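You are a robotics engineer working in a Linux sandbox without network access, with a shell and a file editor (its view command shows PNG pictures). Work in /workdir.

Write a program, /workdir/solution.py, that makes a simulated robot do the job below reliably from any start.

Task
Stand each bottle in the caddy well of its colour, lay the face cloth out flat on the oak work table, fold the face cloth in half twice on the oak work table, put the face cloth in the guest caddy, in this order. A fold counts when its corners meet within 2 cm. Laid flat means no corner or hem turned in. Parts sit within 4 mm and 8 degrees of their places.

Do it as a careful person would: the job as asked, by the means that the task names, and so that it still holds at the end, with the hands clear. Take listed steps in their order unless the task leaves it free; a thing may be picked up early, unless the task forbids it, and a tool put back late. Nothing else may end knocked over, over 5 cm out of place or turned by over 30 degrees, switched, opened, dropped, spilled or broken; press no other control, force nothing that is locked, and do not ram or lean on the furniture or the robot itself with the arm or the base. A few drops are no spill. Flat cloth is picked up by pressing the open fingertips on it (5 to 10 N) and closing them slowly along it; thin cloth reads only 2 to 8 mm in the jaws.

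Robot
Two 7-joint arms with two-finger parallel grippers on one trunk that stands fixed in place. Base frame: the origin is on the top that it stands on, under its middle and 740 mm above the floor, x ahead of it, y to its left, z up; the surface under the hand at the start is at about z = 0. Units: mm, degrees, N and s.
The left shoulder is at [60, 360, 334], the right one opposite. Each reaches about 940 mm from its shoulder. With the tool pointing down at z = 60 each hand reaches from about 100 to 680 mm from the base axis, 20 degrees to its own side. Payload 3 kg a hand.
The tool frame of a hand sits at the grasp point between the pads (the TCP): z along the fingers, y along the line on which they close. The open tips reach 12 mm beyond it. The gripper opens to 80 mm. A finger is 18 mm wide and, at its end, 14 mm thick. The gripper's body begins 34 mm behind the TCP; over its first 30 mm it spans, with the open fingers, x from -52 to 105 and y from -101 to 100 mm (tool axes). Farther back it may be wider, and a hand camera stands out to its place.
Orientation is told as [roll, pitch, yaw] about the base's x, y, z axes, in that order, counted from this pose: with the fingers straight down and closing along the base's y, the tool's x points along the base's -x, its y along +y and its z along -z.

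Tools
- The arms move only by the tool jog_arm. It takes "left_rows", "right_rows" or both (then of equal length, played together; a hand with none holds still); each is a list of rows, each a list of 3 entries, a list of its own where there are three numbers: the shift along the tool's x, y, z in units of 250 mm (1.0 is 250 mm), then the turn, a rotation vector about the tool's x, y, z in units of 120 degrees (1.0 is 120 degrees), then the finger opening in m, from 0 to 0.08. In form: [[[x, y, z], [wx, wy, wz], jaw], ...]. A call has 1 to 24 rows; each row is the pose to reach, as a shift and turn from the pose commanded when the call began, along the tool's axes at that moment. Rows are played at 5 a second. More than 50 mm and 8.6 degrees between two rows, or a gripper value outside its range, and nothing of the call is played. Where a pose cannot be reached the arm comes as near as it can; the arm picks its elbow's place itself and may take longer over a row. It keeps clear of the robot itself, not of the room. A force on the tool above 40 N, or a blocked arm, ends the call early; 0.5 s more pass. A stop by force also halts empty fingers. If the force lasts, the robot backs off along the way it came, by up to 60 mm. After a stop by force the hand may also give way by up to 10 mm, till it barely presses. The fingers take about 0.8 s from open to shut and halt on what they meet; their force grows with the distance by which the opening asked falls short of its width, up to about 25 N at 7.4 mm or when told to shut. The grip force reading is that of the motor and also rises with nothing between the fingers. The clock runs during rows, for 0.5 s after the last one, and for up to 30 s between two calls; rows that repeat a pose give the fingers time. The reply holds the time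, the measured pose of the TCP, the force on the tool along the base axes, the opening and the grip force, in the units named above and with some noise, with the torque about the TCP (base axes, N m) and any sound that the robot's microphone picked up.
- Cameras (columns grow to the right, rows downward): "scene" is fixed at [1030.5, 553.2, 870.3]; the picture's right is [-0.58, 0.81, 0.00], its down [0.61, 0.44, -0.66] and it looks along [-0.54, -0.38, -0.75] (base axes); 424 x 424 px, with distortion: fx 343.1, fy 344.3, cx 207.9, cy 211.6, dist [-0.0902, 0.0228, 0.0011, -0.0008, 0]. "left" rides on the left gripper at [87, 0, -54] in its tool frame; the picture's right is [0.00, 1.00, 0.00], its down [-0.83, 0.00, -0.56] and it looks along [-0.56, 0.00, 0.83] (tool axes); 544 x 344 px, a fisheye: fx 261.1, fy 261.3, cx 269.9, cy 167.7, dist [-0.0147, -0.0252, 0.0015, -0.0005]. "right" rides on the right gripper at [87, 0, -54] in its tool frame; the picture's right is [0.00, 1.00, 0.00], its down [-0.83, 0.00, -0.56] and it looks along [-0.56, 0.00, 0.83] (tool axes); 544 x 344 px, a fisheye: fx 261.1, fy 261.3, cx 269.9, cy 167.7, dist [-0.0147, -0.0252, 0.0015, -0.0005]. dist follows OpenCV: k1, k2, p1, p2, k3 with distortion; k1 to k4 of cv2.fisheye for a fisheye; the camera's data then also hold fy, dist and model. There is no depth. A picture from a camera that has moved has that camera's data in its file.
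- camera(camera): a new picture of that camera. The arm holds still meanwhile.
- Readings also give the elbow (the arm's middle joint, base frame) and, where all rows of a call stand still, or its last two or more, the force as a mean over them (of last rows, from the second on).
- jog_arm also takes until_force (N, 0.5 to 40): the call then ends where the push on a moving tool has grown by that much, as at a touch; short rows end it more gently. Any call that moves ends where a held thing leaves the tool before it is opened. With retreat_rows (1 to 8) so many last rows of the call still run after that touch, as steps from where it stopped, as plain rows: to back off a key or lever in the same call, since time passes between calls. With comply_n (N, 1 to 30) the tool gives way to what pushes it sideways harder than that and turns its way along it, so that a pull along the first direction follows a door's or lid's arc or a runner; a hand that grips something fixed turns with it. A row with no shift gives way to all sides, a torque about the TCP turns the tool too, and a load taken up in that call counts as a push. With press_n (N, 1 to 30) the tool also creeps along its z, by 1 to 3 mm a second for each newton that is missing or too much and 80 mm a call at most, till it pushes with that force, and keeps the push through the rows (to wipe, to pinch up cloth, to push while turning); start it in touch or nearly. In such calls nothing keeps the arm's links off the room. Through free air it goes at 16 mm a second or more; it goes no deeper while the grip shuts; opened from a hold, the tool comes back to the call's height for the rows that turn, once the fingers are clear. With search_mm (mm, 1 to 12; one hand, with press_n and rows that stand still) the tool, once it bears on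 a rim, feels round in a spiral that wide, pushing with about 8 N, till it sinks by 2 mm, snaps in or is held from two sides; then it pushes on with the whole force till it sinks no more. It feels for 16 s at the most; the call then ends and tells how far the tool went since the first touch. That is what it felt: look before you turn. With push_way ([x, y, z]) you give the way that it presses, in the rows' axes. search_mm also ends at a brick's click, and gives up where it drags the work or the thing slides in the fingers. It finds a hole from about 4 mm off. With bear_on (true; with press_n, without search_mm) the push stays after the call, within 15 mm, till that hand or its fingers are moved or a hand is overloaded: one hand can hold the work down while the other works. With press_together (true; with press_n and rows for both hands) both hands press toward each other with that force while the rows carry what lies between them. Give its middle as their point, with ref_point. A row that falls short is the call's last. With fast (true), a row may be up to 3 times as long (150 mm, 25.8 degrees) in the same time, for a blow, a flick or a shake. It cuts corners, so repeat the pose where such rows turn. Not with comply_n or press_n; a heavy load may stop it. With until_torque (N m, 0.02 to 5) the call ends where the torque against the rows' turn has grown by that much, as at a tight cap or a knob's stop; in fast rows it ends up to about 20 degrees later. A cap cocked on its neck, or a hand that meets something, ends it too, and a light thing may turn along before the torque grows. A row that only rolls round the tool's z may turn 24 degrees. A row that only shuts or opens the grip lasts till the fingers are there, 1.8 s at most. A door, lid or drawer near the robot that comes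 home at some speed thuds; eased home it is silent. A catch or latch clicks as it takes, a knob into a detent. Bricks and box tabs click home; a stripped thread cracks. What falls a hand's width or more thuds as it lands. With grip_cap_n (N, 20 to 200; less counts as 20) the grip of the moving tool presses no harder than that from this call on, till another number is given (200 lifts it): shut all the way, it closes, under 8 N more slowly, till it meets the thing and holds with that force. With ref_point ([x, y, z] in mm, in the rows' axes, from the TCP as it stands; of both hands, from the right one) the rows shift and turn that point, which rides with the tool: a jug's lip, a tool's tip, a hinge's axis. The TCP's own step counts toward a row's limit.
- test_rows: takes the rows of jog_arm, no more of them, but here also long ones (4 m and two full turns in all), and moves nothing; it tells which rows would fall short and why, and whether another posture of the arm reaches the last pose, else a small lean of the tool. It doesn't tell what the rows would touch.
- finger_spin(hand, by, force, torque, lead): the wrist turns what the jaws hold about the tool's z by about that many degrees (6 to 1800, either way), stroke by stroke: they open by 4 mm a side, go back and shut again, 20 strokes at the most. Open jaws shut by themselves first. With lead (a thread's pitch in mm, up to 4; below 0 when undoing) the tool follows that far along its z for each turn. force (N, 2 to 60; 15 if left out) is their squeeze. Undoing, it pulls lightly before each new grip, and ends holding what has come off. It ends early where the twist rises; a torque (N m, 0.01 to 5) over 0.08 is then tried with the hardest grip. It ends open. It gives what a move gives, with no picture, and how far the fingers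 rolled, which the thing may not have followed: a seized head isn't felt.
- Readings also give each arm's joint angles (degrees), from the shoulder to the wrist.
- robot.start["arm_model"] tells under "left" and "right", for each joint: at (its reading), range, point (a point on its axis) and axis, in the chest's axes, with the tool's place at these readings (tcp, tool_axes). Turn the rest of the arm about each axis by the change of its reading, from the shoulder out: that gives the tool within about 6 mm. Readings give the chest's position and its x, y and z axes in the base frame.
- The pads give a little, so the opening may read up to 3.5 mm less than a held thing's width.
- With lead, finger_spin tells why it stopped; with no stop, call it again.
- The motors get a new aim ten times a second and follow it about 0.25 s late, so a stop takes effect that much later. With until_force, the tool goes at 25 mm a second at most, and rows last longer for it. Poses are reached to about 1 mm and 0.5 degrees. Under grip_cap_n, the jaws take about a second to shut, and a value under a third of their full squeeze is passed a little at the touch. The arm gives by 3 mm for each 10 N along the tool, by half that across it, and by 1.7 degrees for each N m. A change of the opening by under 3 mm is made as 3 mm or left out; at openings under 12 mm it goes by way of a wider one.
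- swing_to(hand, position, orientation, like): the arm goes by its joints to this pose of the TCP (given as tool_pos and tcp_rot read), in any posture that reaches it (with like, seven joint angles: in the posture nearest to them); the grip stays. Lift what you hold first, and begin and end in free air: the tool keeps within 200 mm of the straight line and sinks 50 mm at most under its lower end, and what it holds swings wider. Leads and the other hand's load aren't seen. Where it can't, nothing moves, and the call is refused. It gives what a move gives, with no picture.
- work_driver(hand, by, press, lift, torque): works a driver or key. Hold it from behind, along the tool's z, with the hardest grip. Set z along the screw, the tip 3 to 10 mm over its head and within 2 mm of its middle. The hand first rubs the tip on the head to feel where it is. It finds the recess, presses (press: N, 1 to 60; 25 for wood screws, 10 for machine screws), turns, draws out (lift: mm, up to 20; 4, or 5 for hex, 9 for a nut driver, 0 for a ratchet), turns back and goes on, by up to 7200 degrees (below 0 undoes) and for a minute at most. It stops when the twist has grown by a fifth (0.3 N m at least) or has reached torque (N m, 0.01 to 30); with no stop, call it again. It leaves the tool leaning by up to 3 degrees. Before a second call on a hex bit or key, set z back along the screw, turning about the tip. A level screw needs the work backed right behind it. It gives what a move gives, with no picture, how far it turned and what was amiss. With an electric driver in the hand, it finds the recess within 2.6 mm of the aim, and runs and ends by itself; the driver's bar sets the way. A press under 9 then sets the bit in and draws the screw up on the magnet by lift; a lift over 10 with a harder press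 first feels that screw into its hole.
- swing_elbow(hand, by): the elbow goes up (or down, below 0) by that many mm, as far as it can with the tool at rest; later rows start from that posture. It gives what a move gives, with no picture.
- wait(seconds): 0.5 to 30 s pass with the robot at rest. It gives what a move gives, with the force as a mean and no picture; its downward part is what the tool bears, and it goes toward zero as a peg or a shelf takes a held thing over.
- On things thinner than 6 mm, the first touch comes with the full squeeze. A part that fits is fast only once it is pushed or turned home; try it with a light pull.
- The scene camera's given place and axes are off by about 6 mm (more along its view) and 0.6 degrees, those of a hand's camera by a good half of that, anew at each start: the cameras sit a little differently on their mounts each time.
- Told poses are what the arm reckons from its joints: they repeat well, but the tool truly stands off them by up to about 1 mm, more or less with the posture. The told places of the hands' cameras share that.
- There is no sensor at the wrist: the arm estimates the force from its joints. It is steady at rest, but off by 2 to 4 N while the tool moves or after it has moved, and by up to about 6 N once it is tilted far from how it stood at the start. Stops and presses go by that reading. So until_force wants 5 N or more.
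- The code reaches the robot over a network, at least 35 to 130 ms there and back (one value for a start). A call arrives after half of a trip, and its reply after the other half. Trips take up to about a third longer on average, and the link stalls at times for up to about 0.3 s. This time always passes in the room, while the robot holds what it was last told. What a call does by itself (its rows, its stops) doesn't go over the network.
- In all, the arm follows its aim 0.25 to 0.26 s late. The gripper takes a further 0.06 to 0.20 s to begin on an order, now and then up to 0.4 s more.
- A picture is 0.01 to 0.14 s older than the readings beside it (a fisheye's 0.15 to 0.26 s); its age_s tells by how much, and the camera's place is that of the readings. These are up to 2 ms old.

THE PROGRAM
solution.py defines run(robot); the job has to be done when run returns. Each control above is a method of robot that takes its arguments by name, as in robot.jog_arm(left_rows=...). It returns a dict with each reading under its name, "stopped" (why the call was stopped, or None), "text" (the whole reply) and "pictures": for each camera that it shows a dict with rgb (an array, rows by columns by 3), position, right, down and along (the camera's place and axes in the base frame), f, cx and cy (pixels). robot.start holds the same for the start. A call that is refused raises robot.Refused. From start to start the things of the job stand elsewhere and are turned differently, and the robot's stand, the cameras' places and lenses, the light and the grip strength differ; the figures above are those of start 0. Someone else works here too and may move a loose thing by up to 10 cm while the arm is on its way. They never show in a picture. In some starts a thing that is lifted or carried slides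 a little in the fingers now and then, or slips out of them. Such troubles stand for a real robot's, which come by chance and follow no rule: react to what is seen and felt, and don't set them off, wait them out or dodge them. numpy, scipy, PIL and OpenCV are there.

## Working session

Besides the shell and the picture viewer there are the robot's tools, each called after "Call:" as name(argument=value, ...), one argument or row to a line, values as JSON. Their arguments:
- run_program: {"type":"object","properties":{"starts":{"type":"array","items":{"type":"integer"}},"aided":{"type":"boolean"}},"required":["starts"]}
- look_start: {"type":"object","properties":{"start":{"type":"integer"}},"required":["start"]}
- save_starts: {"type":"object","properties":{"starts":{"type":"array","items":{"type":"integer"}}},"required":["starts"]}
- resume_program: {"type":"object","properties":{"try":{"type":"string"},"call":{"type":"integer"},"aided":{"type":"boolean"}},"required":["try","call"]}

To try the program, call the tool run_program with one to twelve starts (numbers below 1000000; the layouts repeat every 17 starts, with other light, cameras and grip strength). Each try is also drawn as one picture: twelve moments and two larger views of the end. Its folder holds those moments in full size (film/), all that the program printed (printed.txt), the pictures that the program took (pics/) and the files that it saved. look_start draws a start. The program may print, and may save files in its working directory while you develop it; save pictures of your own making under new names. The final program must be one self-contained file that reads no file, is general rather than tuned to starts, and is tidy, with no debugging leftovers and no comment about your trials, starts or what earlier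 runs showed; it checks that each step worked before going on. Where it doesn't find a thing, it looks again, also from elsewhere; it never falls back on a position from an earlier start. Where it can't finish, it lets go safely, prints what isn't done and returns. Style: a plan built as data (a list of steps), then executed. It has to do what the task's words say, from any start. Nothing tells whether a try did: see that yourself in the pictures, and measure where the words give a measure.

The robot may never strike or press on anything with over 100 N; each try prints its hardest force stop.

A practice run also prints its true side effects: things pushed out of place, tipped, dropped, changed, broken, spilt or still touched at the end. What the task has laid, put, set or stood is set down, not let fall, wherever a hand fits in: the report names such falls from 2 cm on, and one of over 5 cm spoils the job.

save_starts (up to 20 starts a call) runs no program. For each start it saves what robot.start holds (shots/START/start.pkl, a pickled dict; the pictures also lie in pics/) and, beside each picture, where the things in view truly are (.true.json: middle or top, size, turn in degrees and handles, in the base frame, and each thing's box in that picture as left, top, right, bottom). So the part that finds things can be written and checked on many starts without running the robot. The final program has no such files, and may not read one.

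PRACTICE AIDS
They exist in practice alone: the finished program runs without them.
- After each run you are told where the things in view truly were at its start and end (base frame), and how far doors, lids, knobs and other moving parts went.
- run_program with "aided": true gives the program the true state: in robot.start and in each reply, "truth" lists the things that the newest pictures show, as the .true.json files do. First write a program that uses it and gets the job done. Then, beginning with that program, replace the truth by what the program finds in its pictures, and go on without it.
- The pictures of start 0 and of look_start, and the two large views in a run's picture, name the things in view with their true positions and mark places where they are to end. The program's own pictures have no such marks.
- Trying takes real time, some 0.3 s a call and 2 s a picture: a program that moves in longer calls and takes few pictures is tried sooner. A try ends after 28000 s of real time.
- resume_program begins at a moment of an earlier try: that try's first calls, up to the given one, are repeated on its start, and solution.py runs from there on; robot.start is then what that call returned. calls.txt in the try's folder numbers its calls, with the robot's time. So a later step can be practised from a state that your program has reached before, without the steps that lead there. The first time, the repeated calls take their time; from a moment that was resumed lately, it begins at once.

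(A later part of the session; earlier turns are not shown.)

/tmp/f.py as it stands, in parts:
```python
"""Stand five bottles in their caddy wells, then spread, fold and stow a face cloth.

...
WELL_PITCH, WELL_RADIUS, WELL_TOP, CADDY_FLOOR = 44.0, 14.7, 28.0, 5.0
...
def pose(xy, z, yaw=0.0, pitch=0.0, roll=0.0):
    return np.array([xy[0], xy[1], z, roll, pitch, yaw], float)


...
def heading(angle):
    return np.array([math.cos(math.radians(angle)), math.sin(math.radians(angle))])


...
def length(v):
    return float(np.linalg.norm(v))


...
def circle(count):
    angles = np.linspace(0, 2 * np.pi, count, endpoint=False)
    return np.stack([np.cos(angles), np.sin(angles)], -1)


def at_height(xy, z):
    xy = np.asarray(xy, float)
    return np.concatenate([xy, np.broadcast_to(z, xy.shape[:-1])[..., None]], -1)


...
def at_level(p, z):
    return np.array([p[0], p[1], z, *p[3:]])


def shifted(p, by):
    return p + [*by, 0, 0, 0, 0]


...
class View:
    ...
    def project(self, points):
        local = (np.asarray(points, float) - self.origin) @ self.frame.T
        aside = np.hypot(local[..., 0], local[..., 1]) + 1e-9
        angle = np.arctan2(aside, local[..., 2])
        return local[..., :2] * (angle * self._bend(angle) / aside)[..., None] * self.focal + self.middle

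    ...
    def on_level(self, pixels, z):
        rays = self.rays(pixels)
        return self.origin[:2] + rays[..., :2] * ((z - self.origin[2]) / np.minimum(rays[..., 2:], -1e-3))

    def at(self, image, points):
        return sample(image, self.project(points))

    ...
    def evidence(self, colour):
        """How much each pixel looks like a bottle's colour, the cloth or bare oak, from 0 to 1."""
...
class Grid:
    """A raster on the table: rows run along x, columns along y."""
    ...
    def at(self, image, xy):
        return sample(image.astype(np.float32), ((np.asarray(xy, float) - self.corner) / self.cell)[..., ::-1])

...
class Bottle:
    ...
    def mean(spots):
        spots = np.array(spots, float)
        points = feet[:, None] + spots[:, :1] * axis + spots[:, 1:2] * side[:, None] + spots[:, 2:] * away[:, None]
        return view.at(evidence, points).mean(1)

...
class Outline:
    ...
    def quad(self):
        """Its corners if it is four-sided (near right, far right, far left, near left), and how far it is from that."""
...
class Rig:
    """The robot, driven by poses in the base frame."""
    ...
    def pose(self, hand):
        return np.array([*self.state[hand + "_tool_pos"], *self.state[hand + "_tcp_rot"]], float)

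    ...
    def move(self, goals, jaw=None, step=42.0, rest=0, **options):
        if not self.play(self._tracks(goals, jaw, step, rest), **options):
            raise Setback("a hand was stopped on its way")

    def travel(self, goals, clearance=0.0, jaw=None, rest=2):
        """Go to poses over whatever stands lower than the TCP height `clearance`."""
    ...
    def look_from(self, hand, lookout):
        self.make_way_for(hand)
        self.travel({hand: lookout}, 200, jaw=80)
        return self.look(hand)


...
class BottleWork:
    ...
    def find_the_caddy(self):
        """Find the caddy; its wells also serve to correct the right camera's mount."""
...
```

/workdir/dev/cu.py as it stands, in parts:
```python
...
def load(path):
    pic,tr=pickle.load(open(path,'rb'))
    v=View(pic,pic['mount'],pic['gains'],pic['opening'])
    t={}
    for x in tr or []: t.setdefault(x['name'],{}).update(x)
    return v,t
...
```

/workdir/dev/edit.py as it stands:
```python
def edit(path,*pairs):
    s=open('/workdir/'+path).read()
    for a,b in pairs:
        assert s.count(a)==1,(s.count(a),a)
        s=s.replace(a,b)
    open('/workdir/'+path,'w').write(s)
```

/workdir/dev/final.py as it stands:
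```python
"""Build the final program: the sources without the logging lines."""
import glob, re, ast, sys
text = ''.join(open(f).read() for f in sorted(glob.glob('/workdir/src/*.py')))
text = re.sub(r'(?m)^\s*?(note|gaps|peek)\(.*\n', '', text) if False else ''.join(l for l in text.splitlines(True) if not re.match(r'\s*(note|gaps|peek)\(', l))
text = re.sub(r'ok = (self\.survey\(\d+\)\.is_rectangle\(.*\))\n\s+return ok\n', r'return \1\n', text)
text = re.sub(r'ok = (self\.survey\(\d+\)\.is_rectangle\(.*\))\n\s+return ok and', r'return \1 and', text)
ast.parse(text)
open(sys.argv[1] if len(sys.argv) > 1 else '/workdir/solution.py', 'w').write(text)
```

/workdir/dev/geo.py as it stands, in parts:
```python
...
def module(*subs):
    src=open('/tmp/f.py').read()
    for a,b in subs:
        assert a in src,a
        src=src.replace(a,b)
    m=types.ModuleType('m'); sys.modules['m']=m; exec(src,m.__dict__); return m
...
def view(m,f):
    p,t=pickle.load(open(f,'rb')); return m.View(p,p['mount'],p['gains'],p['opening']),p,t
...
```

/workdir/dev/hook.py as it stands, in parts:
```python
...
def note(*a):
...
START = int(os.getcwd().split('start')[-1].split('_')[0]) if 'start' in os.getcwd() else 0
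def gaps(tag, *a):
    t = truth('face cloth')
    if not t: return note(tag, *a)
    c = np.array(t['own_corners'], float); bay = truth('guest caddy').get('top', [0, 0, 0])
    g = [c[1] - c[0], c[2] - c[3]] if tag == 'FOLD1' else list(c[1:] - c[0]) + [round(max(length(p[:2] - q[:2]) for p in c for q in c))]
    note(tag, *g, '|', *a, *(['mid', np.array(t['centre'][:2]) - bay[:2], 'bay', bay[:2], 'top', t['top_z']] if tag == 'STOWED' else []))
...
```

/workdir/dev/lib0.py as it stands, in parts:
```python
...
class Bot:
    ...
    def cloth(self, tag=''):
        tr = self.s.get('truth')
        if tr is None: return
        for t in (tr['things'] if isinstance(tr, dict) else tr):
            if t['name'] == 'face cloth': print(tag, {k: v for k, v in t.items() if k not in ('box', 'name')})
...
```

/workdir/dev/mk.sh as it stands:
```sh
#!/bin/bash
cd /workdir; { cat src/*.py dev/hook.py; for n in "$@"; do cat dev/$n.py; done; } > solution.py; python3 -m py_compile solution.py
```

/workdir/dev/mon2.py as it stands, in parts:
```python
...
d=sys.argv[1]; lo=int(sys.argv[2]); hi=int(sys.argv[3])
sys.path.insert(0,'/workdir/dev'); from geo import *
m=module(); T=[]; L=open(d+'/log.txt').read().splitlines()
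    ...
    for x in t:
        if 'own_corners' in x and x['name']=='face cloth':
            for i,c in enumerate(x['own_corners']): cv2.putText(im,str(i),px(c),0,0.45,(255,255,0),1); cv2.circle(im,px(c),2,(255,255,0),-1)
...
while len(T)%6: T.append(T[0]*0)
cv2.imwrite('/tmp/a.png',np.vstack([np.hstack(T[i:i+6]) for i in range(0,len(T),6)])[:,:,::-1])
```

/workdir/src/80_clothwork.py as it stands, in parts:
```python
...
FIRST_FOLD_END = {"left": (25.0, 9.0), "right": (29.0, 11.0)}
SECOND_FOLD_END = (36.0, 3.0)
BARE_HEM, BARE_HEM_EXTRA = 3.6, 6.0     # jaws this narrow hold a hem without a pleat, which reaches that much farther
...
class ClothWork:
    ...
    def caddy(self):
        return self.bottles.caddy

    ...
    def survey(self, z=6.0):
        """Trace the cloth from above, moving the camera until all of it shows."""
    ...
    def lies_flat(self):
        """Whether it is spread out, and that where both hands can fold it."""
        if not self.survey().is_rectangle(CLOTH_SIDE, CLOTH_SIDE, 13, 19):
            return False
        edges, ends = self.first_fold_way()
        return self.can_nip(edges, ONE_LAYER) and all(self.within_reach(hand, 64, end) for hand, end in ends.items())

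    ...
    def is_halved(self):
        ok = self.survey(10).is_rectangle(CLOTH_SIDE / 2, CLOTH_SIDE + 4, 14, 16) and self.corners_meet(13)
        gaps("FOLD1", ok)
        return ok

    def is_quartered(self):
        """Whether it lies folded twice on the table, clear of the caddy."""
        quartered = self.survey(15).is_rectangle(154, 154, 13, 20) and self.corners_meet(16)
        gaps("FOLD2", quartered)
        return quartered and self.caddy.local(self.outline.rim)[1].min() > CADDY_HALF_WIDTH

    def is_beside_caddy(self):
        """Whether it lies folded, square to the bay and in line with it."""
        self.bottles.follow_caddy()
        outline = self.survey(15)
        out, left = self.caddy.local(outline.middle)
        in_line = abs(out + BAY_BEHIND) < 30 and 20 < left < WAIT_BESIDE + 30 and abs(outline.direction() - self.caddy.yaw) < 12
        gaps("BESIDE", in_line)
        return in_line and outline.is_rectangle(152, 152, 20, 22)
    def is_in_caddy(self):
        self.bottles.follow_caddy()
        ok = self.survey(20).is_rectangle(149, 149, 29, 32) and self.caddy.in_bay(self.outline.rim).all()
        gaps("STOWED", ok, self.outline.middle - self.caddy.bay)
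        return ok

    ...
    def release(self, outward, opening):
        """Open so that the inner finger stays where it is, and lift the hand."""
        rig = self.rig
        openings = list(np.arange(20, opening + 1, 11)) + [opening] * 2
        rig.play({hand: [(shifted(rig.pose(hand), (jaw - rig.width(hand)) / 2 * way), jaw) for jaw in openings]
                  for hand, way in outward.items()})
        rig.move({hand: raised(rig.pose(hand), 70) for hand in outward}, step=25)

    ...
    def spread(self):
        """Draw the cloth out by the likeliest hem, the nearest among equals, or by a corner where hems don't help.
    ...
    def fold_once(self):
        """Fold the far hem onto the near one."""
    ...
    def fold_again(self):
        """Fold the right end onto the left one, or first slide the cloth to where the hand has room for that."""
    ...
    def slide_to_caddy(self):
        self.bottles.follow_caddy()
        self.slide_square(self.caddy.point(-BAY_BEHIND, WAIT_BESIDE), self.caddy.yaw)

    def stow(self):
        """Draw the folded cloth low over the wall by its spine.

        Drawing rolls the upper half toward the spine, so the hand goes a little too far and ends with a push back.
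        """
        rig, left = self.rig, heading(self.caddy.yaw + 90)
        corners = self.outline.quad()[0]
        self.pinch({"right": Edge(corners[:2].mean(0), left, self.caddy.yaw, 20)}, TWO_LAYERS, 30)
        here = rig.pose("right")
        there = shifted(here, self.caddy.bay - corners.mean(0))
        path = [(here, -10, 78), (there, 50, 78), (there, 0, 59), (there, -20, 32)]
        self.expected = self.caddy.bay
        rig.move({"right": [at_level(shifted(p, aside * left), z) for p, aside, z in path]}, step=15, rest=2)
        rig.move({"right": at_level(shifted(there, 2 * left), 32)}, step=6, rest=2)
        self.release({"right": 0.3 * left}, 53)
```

```bash
cd /workdir && cat src/20_view.py dev/geo.py
```

```text
# ---------------------------------------------------------------- pictures

def sample(image, pixels):
    """Interpolated values of an image at an array of pixel positions."""
    flat = pixels.reshape(-1, 2).astype(np.float32)
    rows = np.pad(flat, ((0, -len(flat) % 1024), (0, 0))).reshape(-1, 1024, 2)
    values = cv2.remap(image, rows[..., 0], rows[..., 1], cv2.INTER_LINEAR)
    return values.reshape(-1, *image.shape[2:])[:len(flat)].reshape(*pixels.shape[:-1], *image.shape[2:])


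def ramp(values, low, high):
    return np.clip((values - low) / (high - low), 0.0, 1.0)


def oak_gains(rgb):
    """Channel gains that take a camera's colour cast out, from the oak in a picture."""
    hue, saturation, value = cv2.split(cv2.cvtColor(cv2.blur(rgb, (5, 5)).astype(np.float32), cv2.COLOR_RGB2HSV))
    oak = (hue > 18) & (hue < 45) & (saturation > 0.35) & (value > 70) & (value < 245)
    if oak.sum() < 500:
        return np.ones(3)
    colours = rgb[oak] + 1.0
    return (OAK / np.median(colours / colours[:, :1], axis=0)) ** 0.8


class View:
    """A hand camera's picture. `mount` corrects the camera's told place: a shift and a turn in its own axes."""

    def __init__(self, picture, mount, gains, opening):
        self.picture = picture
        self.focal = np.array([picture["f"], picture["fy"]], float)
        self.middle = np.array([picture["cx"], picture["cy"]], float)
        self.lens = np.array(picture["dist"], float)
        self.remount(mount)
        self.rgb = cv2.GaussianBlur(picture["rgb"].astype(np.float32), (0, 0), 0.7)
        self.log = np.log(self.rgb + 8)
        balanced = self.rgb * np.asarray(gains, np.float32)
        self.hue, self.saturation, self.value = cv2.split(cv2.cvtColor(balanced, cv2.COLOR_RGB2HSV))
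        self.glare = ramp(self.rgb.max(2), 225, 250)
        self.clear = self._clear_of_hand(opening)

    def remount(self, mount):
        told = Rotation.from_matrix([self.picture[k] for k in ("right", "down", "along")]).as_matrix()
        self.origin = np.array(self.picture["position"], float) + told.T @ mount[:3]
        self.frame = Rotation.from_rotvec(mount[3:], degrees=True).as_matrix() @ told

    def _clear_of_hand(self, opening):
        """1 inside the lens's circle where neither the fingers nor the gripper's body show."""
        v, u = np.indices(self.hue.shape)
        u, v = (u - self.middle[0]) / self.focal[0], (v - self.middle[1]) / self.focal[1]
        aside = np.abs(u) - opening / 215
        fingers = (v > 0.24) & (aside > -0.05) & (aside < 0.17 + 1.2 * (v - 0.24))
        return ((np.hypot(u, v) < 1.0) & (v < 0.53 - 0.17 * u * u) & ~fingers).astype(np.float32)

    def _bend(self, angle):
        a2 = np.minimum(angle, 1.35) ** 2
        return 1 + a2 * (self.lens[0] + a2 * (self.lens[1] + a2 * (self.lens[2] + a2 * self.lens[3])))

    def project(self, points):
        local = (np.asarray(points, float) - self.origin) @ self.frame.T
        aside = np.hypot(local[..., 0], local[..., 1]) + 1e-9
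        angle = np.arctan2(aside, local[..., 2])
        return local[..., :2] * (angle * self._bend(angle) / aside)[..., None] * self.focal + self.middle

    def rays(self, pixels):
        flat = (np.asarray(pixels, float) - self.middle) / self.focal
        bent = np.hypot(flat[..., 0], flat[..., 1]) + 1e-9
        angle = bent
        for _ in range(6):
            angle = bent / self._bend(angle)
        return np.concatenate([flat * (np.sin(angle) / bent)[..., None], np.cos(angle)[..., None]], -1) @ self.frame

    def on_level(self, pixels, z):
        rays = self.rays(pixels)
        return self.origin[:2] + rays[..., :2] * ((z - self.origin[2]) / np.minimum(rays[..., 2:], -1e-3))

    def at(self, image, points):
        return sample(image, self.project(points))

    def tinted(self, hue, spread, saturation):
        near = ramp(np.abs(wrap(self.hue - hue)), spread + 5, spread - 5)
        vivid = self.saturation / (saturation * (1 - 0.4 * self.glare))
        return near * ramp(vivid, 0.6, 1.2) * ramp(self.value, 15, 30) * self.clear

    def evidence(self, colour):
        """How much each pixel looks like a bottle's colour, the cloth or bare oak, from 0 to 1."""
        if colour == "cloth":
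            return self.tinted(CLOTH_HUE, 27, 0.17)
        if colour == "oak":
            return self.tinted(34 + 10 * self.glare, 20 + 10 * self.glare, 0.27)
        if colour == "orange":
            warmth = self.log[..., 0] - self.log[..., 2]
            brown = (np.abs(wrap(self.hue - 30)) < 18) & (self.saturation > 0.3) & (self.clear > 0)
            oak = np.percentile(warmth[brown], 60) if brown.any() else 0.8
            return ramp(warmth - oak, 0.2, 0.55) * self.tinted(24 + 8 * self.glare, 16 + 8 * self.glare, 0.4)
        spread, saturation = {"green": (38, 0.28), "blue": (18, 0.33), "purple": (35, 0.22), "pink": (17, 0.22)}[colour]
        return self.tinted(HUES[colour], spread, saturation)


class Grid:
    """A raster on the table: rows run along x, columns along y."""

    def __init__(self, area, cell):
        self.corner, self.cell = np.array([area[0], area[2]], float), cell
        xs, ys = np.arange(area[0], area[1], cell), np.arange(area[2], area[3], cell)
        self.xy = np.stack(np.meshgrid(xs, ys, indexing="ij"), -1)

    def place(self, pixels):
        return self.corner + np.asarray(pixels, float)[..., ::-1] * self.cell

    def at(self, image, xy):
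        return sample(image.astype(np.float32), ((np.asarray(xy, float) - self.corner) / self.cell)[..., ::-1])

    def peak(self, score):
        return self.xy[np.unravel_index(np.argmax(score), score.shape)], float(score.max())


def steepest(profiles):
    """Sub-sample index and size of the largest value in each row."""
    best = np.clip(profiles.argmax(1), 1, profiles.shape[1] - 2)
    before, peak, after = (profiles[np.arange(len(best)), best + k] for k in (-1, 0, 1))
    return best + np.clip(0.5 * (before - after) / np.minimum(before - 2 * peak + after, -1e-9), -1, 1), peak
import re,glob,sys,pickle,numpy as np,types
np.set_printoptions(precision=2,suppress=True,linewidth=200)
nums=lambda s:[float(x) for x in re.findall(r'-?\d+\.?\d*(?:e-?\d+)?',s)]
NAMES = dict(orange='after sun', blue='bath foam', green='hand wash', pink='bath salts', purple='shampoo')
def module(*subs):
    src=open('/tmp/f.py').read()
    for a,b in subs:
        assert a in src,a
        src=src.replace(a,b)
    m=types.ModuleType('m'); sys.modules['m']=m; exec(src,m.__dict__); return m
def cases(*pres):
  out=[]
  for pre in pres:
   for d in sorted(glob.glob(f'/workdir/runs/{pre}_*')):
    last=None
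    for l in open(d+'/log.txt'):
        k=int(re.search(r' p(\d+)\]',l).group(1)); l=l.split('] ',1)[1]
        if l.startswith('hover') and 'TRUE' in l and 'None' not in l:
            v=nums(l)
            if len(v)<14: continue
            last=dict(c=l.split()[1],hand=l.split()[2],yaw=v[2],mid=np.array(v[4:7]),true=np.array(v[10:12]),z=v[12],tilt=v[13],start=d.split('start')[-1],hover=f'{d}/p{k:03d}.pkl')
        if l.startswith('held') and last and 'held' not in last: last['held']=f'{d}/p{k:03d}.pkl'; last['shift']=nums(l)[1]
        if l.startswith('down') and last and 'held' in last and 'down' not in last:
            last['down']=nums(l)[0]; out.append(last)
  return out
def view(m,f):
    p,t=pickle.load(open(f,'rb')); return m.View(p,p['mount'],p['gains'],p['opening']),p,t
if __name__=='__main__':
  C=cases('037','021')
  for name,subs in [('base',[]),('lin',[("sample(np.sqrt(view.rgb),","sample(view.rgb / 20,")]),
     ('sq',[("sample(np.sqrt(view.rgb),","sample(view.rgb**1.5 / 300,")])]:
    m=module(*subs); R=[]
    for r in C:
        v,p,t=view(m,r['hover']); h=32 if r['c']=='pink' else 39
        b=m.Bottle(r['c'],r['mid']-(0,0,h),m.UP); f,b=m.fit_bottle(v,b,b.freedom(),(4,2.5))
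        a=np.radians(r['yaw']); X=-np.array([np.cos(a),np.sin(a)])
        R.append((r['c'],(b.foot[:2]-r['true'])@X,b.foot[2]-r['z'],f))
    print(name)
    for c in NAMES:
        s=np.array([x[1:] for x in R if x[0]==c]); print('  ',c,s.mean(0),s.std(0))
```

```bash
cd /workdir && python3 dev/final.py /tmp/f.py && cat > dev/sq1.py <<'E'
import sys; sys.path.insert(0,'/workdir/dev')
from geo import *
import cv2
m=module()
def tru(t,name):
    o={}
    for x in t or []:
        if x['name']==name: o.update(x)
    return o
def samples(*pres):
    out=[]
    for pre in pres:
        for d in sorted(glob.glob(f'/workdir/runs/{pre}')):
            for l in open(d+'/log.txt'):
                if '] CLOSE' in l:
                    k=int(re.search(r' p(\d+)\]',l).group(1)); f=f'{d}/p{k:03d}.pkl'
                    p,t=pickle.load(open(f,'rb'))
                    if abs(p['pose'][5])<10 and p['pose'][2]<140: out.append(f)
    return out
if __name__=='__main__':
    S=samples('032_*','030_*'); print(len(S))
    T=[]
    for f in S[::2][:24]:
        v,p,t=view(m,f); c=np.array(tru(t,'face cloth')['own_corners'],float); c=c[np.argsort(c[:,2])]
        o=v.origin[:2]; g=m.Grid((o[0]-30,o[0]+70,o[1]-70,o[1]+30),0.5)
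        im=v.at(v.log.mean(2),m.at_height(g.xy,25.0)); cl=v.at(v.evidence('cloth'),m.at_height(g.xy,25.0))>0.5
        med=np.median(im[cl]); im=np.clip((im-med)*350+150,0,255).astype(np.uint8); im=cv2.cvtColor(im,cv2.COLOR_GRAY2BGR)
        for k,col in enumerate([(255,0,0),(0,255,0),(0,255,255),(0,0,255)]):
            q=(v.on_level(v.project(c[k]),25.0)-g.corner)/0.5; cv2.circle(im,(int(q[1]),int(q[0])),2,col,-1)
        cv2.putText(im,f[14:].replace('start','')[:-4],(3,192),0,0.4,(255,255,255),1); T.append(im[:200,:200])
    cv2.imwrite('/tmp/a.png',np.vstack([np.hstack(T[i:i+6]) for i in range(0,24,6)]))
E
python3 dev/sq1.py
```

```text
55
```

View /tmp/a.png

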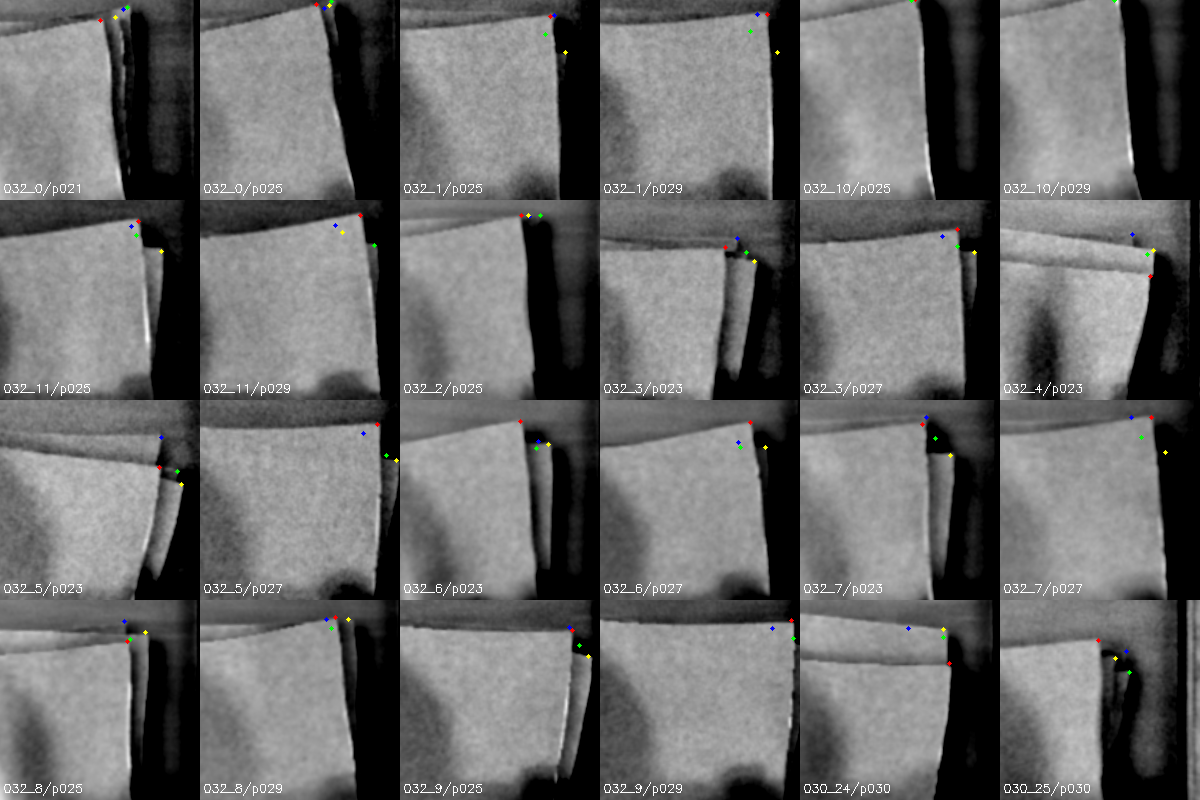

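```bash
cd /workdir && cat > dev/sq2.py <<'E'
import sys; sys.path.insert(0,'/workdir/dev')
from sq1 import *
def edge_lag(view, corner, outward, along, z=25.0, thr=0.05):
    steps, reach = np.arange(-42.0, 14.0, 0.5), np.arange(22.0, 62.0)
    light, drops = view.log.mean(2), []
    for slope in np.linspace(-0.32, 0.32, 17):
        points = corner + (steps[:, None] + slope * (reach - 22))[..., None] * outward + reach[:, None] * along
        shade = view.at(light, m.at_height(points, z))
        step = cv2.GaussianBlur(shade, (5, 1), 0)
        d = np.roll(step, 2, 0) - np.roll(step, -2, 0)
        d = d - np.minimum(np.roll(d, 8, 0), 0.03).clip(0)
        drops.append(np.percentile(d, 30, axis=1))
    drops = np.array(drops); best = drops.max(0); best[:10] = 0; best[-3:] = 0
    peaks = np.flatnonzero((best > thr) & (best >= np.roll(best, 1)) & (best >= np.roll(best, -1)))
    return steps, best, peaks, np.linspace(-0.32, 0.32, 17)[drops.argmax(0)]
if __name__=='__main__':
    S=samples('032_*','030_*')
    for f in S:
        v,p,t=view(m,f); c=np.array(tru(t,'face cloth')['own_corners'],float); c=c[np.argsort(c[:,2])]
        corner=np.array([c[:,0].min(),c[:,1].max()]); top=c[3,:2]-corner
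        s=f[14:]+' top %s'%top
        for outward,along,tr in (((0,1),(1,0),top[1]),((-1,0),(0,-1),-top[0])):
            steps,best,peaks,sl=edge_lag(v,corner,np.array(outward,float),np.array(along,float),thr=0.025)
            s+=' |'+' '.join('%.0f:%.2f'%(steps[k]-sl[k]*22-tr,best[k]) for k in peaks[:4])
        print(s)
E
python3 dev/sq2.py
```

```text
032_start0/p021.pkl top [  8. -13.] |3:0.40 5:0.37 10:0.14 12:0.15 |-7:0.03 3:0.19 4:0.19 12:0.06
032_start0/p023.pkl top [ 4. -8.] |3:0.32 12:0.38 |-1:0.11 1:0.17 3:0.19 4:0.04
032_start0/p025.pkl top [ 4. -7.] |2:0.34 8:0.38 10:0.36 |-6:0.03 -4:0.07 -0:0.19 2:0.20
032_start1/p023.pkl top [  3. -19.] |2:0.31 17:0.57 19:0.54 23:0.03 |2:0.15 4:0.16 6:0.12
032_start1/p025.pkl top [ 3. -8.] |2:0.37 9:0.30 11:0.31 17:0.03 |-4:0.04 2:0.18 5:0.03
032_start1/p027.pkl top [ 3. -8.] |1:0.40 2:0.40 5:0.23 7:0.11 |-2:0.13 0:0.18 2:0.19
032_start1/p029.pkl top [ 2. -6.] |-12:0.03 -9:0.05 1:0.45 8:1.05 |2:0.22
032_start10/p023.pkl top [18.  0.] |2:0.70 4:0.65 |-0:0.11 2:0.10 12:0.19 27:0.18
032_start10/p025.pkl top [8. 0.] |3:0.65 |-3:0.09 -1:0.12 0:0.13 2:0.10
032_start10/p027.pkl top [8. 0.] |3:0.63 |-0:0.11 8:0.16 10:0.13 18:0.52
032_start10/p029.pkl top [7. 0.] |2:0.51 4:0.56 |1:0.09 6:0.18 7:0.03 15:0.41
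032_start11/p023.pkl top [  9. -14.] |1:0.20 15:0.44 17:0.45 19:0.42 |3:0.18
032_start11/p025.pkl top [  0. -12.] |3:0.29 14:0.27 16:0.27 18:0.21 |4:0.28
032_start11/p027.pkl top [  0. -10.] |2:0.26 11:0.25 13:0.27 15:0.26 |2:0.29
032_start11/p029.pkl top [ 0. -8.] |1:0.33 12:0.50 20:0.18 |2:0.29 3:0.28
032_start2/p023.pkl top [ 7. -9.] |0:0.38 11:0.03 11:0.11 13:0.10 |3:0.10 6:0.08
032_start2/p025.pkl top [ 2. -9.] |-1:0.40 1:0.43 11:0.13 |-1:0.08 3:0.13
032_start2/p027.pkl top [ 2. -6.] |-0:0.40 10:0.12 |0:0.12 2:0.13 1:0.04
032_start3/p023.pkl top [  6. -15.] |3:0.27 5:0.26 19:0.54 20:0.50 |-3:0.10 1:0.18
032_start3/p025.pkl top [  1. -12.] |0:0.31 14:0.48 16:0.47 22:0.04 |1:0.24 3:0.23
032_start3/p027.pkl top [  0. -10.] |1:0.39 11:0.35 13:0.35 15:0.35 |2:0.22
032_start3/p029.pkl top [ 0. -8.] |3:0.41 13:0.78 14:0.15 16:0.19 |3:0.20
032_start4/p023.pkl top [22. -2.] |5:0.63 8:0.60 10:0.54 |1:0.11 3:0.09 12:0.18 14:0.18
032_start4/p025.pkl top [ 2. -4.] |3:0.52 9:0.26 |-4:0.03 -2:0.07 1:0.15 5:0.04
032_start5/p023.pkl top [ 16. -12.] |4:0.27 18:0.56 20:0.54 22:0.23 |-1:0.19 16:0.12
032_start5/p025.pkl top [  0. -14.] |2:0.31 17:0.60 19:0.59 21:0.53 |2:0.22 4:0.19
032_start5/p027.pkl top [  0. -11.] |2:0.34 15:0.85 |0:0.23 2:0.23
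032_start5/p029.pkl top [ 0. -5.] |2:0.59 10:0.43 |3:0.23
032_start6/p023.pkl top [  0. -14.] |1:0.28 3:0.31 16:0.46 17:0.47 |3:0.13 4:0.15 6:0.14
032_start6/p025.pkl top [  0. -10.] |1:0.32 3:0.32 14:0.26 16:0.23 |3:0.16 5:0.15 9:0.05
032_start6/p027.pkl top [ 0. -8.] |1:0.38 10:0.25 12:0.25 |2:0.18
032_start6/p029.pkl top [ 0. -6.] |2:0.42 10:0.29 |3:0.16
032_start7/p023.pkl top [  6. -14.] |1:0.21 2:0.23 4:0.21 18:0.45 |3:0.12
032_start7/p025.pkl top [ 3. -9.] |0:0.26 4:0.17 11:0.30 13:0.29 |3:0.13
032_start7/p027.pkl top [ 2. -8.] |1:0.35 10:0.20 18:0.10 |3:0.12
032_start7/p029.pkl top [ 0. -8.] |2:0.36 10:0.24 12:0.26 19:0.27 |2:0.12
032_start8/p025.pkl top [12. -9.] |2:0.47 3:0.47 13:0.52 |-0:0.10 2:0.10 2:0.17 4:0.18
032_start8/p027.pkl top [  0. -10.] |-1:0.33 1:0.37 3:0.35 14:0.37 |1:0.12 3:0.14 5:0.12 6:0.03
032_start8/p029.pkl top [ 1. -7.] |0:0.38 11:0.31 13:0.30 |-0:0.12 1:0.13 3:0.13
032_start9/p023.pkl top [12. -9.] |4:0.24 6:0.26 13:0.52 15:0.53 |-3:0.18 8:0.11 10:0.11
032_start9/p025.pkl top [  3. -10.] |1:0.26 3:0.32 14:0.67 15:0.66 |-6:0.04 -0:0.20
032_start9/p027.pkl top [  0. -11.] |1:0.23 3:0.24 5:0.18 15:1.29 |-2:0.21 0:0.21
032_start9/p029.pkl top [  0. -10.] |1:0.28 3:0.29 7:0.09 14:1.05 |0:0.29 6:0.03
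030_start24/p023.pkl top [19. -5.] |5:0.36 7:0.37 9:0.32 13:0.19 |-5:0.06 -1:0.15 16:0.17
030_start24/p030.pkl top [19.  0.] |4:0.65 6:0.60 |-2:0.16 16:0.17
030_start25/p023.pkl top [  0. -21.] |1:0.23 15:0.25 28:0.21 30:0.16 |1:0.18 3:0.18 5:0.16
030_start25/p030.pkl top [  0. -15.] |-5:0.18 -1:0.26 0:0.28 21:0.17 |2:0.16 4:0.16
030_start26/p023.pkl top [  0. -16.] |3:0.27 17:0.44 19:0.49 |5:0.12 9:0.08
030_start26/p030.pkl top [  0. -14.] |1:0.26 15:0.27 17:0.28 |5:0.12
030_start27/p023.pkl top [  5. -17.] |4:0.51 5:0.51 19:0.72 20:0.77 |0:0.10 2:0.13 4:0.13 7:0.03
030_start27/p030.pkl top [  1. -12.] |2:0.41 16:0.53 17:0.52 |-3:0.04 -1:0.08 1:0.13 4:0.24
030_start28/p023.pkl top [  7. -19.] |4:0.45 11:0.14 19:0.20 25:0.25 |4:0.15 6:0.15 8:0.25
030_start28/p030.pkl top [ 8. -7.] |2:0.76 4:0.67 10:0.15 |0:0.15 2:0.17 8:0.23 14:0.03
030_start29/p023.pkl top [  3. -16.] |2:0.30 4:0.30 18:0.53 20:0.55 |2:0.10 4:0.12 7:0.04
030_start29/p030.pkl top [ 1. -7.] |2:0.36 13:0.18 |-1:0.11 1:0.13 2:0.11
```

```bash
cd /workdir && cp -r src src_bak_050 && cat >> src/50_cloth.py <<'E'


def top_layer_lag(view, corner, outward, along):
    """How far lower layers show beyond one edge of a folded cloth's top layer, which is the innermost step into shade."""
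    steps, reach = np.arange(-44.0, 16.0, 0.5), np.arange(0.0, 62.0)
    strips = np.array([at_height(corner + (steps[:, None] + slope * (reach - 42))[..., None] * outward + reach[:, None] * along, 24)
                       for slope in np.linspace(-0.32, 0.32, 17)])
    light = view.at(cv2.GaussianBlur(view.log.mean(2), (0, 0), 0.6), strips[:, :, 22:])
    fall = light[:, :-4] - light[:, 4:]
    sharp = np.percentile(fall[:, 8:] - np.clip(fall[:, :-8], 0, 0.03), 30, axis=2)
    first = np.argmax(sharp.max(0) > 0.07)
    slope, edge = np.unravel_index(sharp[:, :first + 8].argmax(), (len(sharp), first + 8))
    shows = (view.at(view.evidence("cloth"), strips[slope, :, :36]) > 0.5).sum(1) > 6
    return max(steps[shows].max(initial=steps[0]) - steps[edge + 10], 0.0) if sharp.max() > 0.07 else 0.0
E
python3 dev/final.py /tmp/f.py && cat > dev/sq3.py <<'E'
import sys; sys.path.insert(0,'/workdir/dev')
from sq1 import *
S=samples(*sys.argv[1:]); E=[]
for f in S:
    v,p,t=view(m,f); c=np.array(tru(t,'face cloth')['own_corners'],float); c=c[np.argsort(c[:,2])]
    corner=np.array([c[:,0].min(),c[:,1].max()]); top=c[3,:2]-corner
    lag=[m.top_layer_lag(v,corner+np.random.randn(2)*3,np.array(o,float),np.array(a,float)) for o,a in (((-1,0),(0,-1)),((0,1),(1,0)))]
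    e=np.array(lag)-top*(1,-1); E.append(e)
    if np.abs(e).max()>4: print(f[14:],top*(1,-1),lag)
E=np.array(E); print(len(E),E.mean(0),E.std(0))
E
time python3 dev/sq3.py '032_*' '030_*'
```

```text
032_start0/p021.pkl [ 8. 13.] [np.float64(3.5), np.float64(12.0)]
032_start1/p029.pkl [2. 6.] [np.float64(2.0), 0.0]
032_start11/p029.pkl [0. 8.] [np.float64(0.0), np.float64(0.0)]
55 [-0.53 -1.55] [1.61 1.68]
real	0m6.582s
user	0m4.799s
sys	0m0.252s
```

```bash
cd /workdir && python3 - <<'E'
import sys; sys.path.insert(0,'dev')
from edit import edit
edit('src/80_clothwork.py',
('SECOND_FOLD_END = (36.0, 3.0)','SECOND_FOLD_END = (39.0, 3.0)'),
('''        return ok

    # ------------------------------------------------------------ handling
''','''        return ok

    def top_lag(self):
        """How far the stowed cloth's uppermost corner lies from those below it, toward the wells and to the right."""
        corner, out, left = self.outline.quad()[0][3], heading(self.caddy.yaw), heading(self.caddy.yaw + 90)
        view = self.rig.look_from("right", pose(corner + 63 * out, 120, self.caddy.yaw, 20))
        lag = np.array([top_layer_lag(view, corner, -out, -left), top_layer_lag(view, corner, left, out)])
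        gaps("LAG", lag)
        return lag

    def is_squared_up(self):
        return length(self.top_lag()) < 17

    # ------------------------------------------------------------ handling
'''),
('''        self.release({"right": 0.3 * left}, 53)
''','''        self.release({"right": 0.3 * left}, 53)

    def square_up(self):
        """Where stowing has drawn the top layer back, stroke it over the corners below it again."""
        rig, lag = self.rig, self.top_lag()
        if length(lag) < P['min']:
            return
        out, left = heading(self.caddy.yaw), heading(self.caddy.yaw + 90)
        end = pose(self.outline.middle - 4 * out + 38 * left, CADDY_FLOOR + P['h'] + 14.4, self.caddy.yaw, 20)
        start = shifted(end, np.maximum(lag - (2, 6), 0) @ np.array([out, -1.3 * left]))
        rig.travel({"right": at_level(start, 70)}, 70, jaw=30, rest=0)
        rig.move({"right": start}, step=10, rest=2)
        note("stroke", end[:2] - start[:2], rig.state["right_force"])
        rig.move({"right": end}, step=3, rest=2)
        rig.move({"right": at_level(end, 70)}, step=15)
'''),
('shifted(there, 2 * left), 32)}','shifted(there, P["back"] * left), 32)}'))
E
cat > dev/q1.py <<'E'
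P = dict(min=8, h=[14, 17, 20][START % 3], back=[2, -8][START // 3 % 2])
def run(robot):
    rig = Rig(robot); job = BottleWork(rig); cloth = ClothWork(rig, job)
    note('VAR', P)
    job.find_the_caddy(); cloth.survey()
    for _ in range(5):
        cloth.spread()
        if cloth.lies_flat(): break
    cloth.fold_once(); cloth.is_halved(); cloth.fold_again(); cloth.is_quartered()
    cloth.slide_to_caddy(); cloth.is_beside_caddy(); cloth.stow(); cloth.is_in_caddy()
    cloth.square_up(); cloth.square_up(); cloth.top_lag(); cloth.is_in_caddy()
E
dev/mk.sh q1
```

```text
(no output)
```

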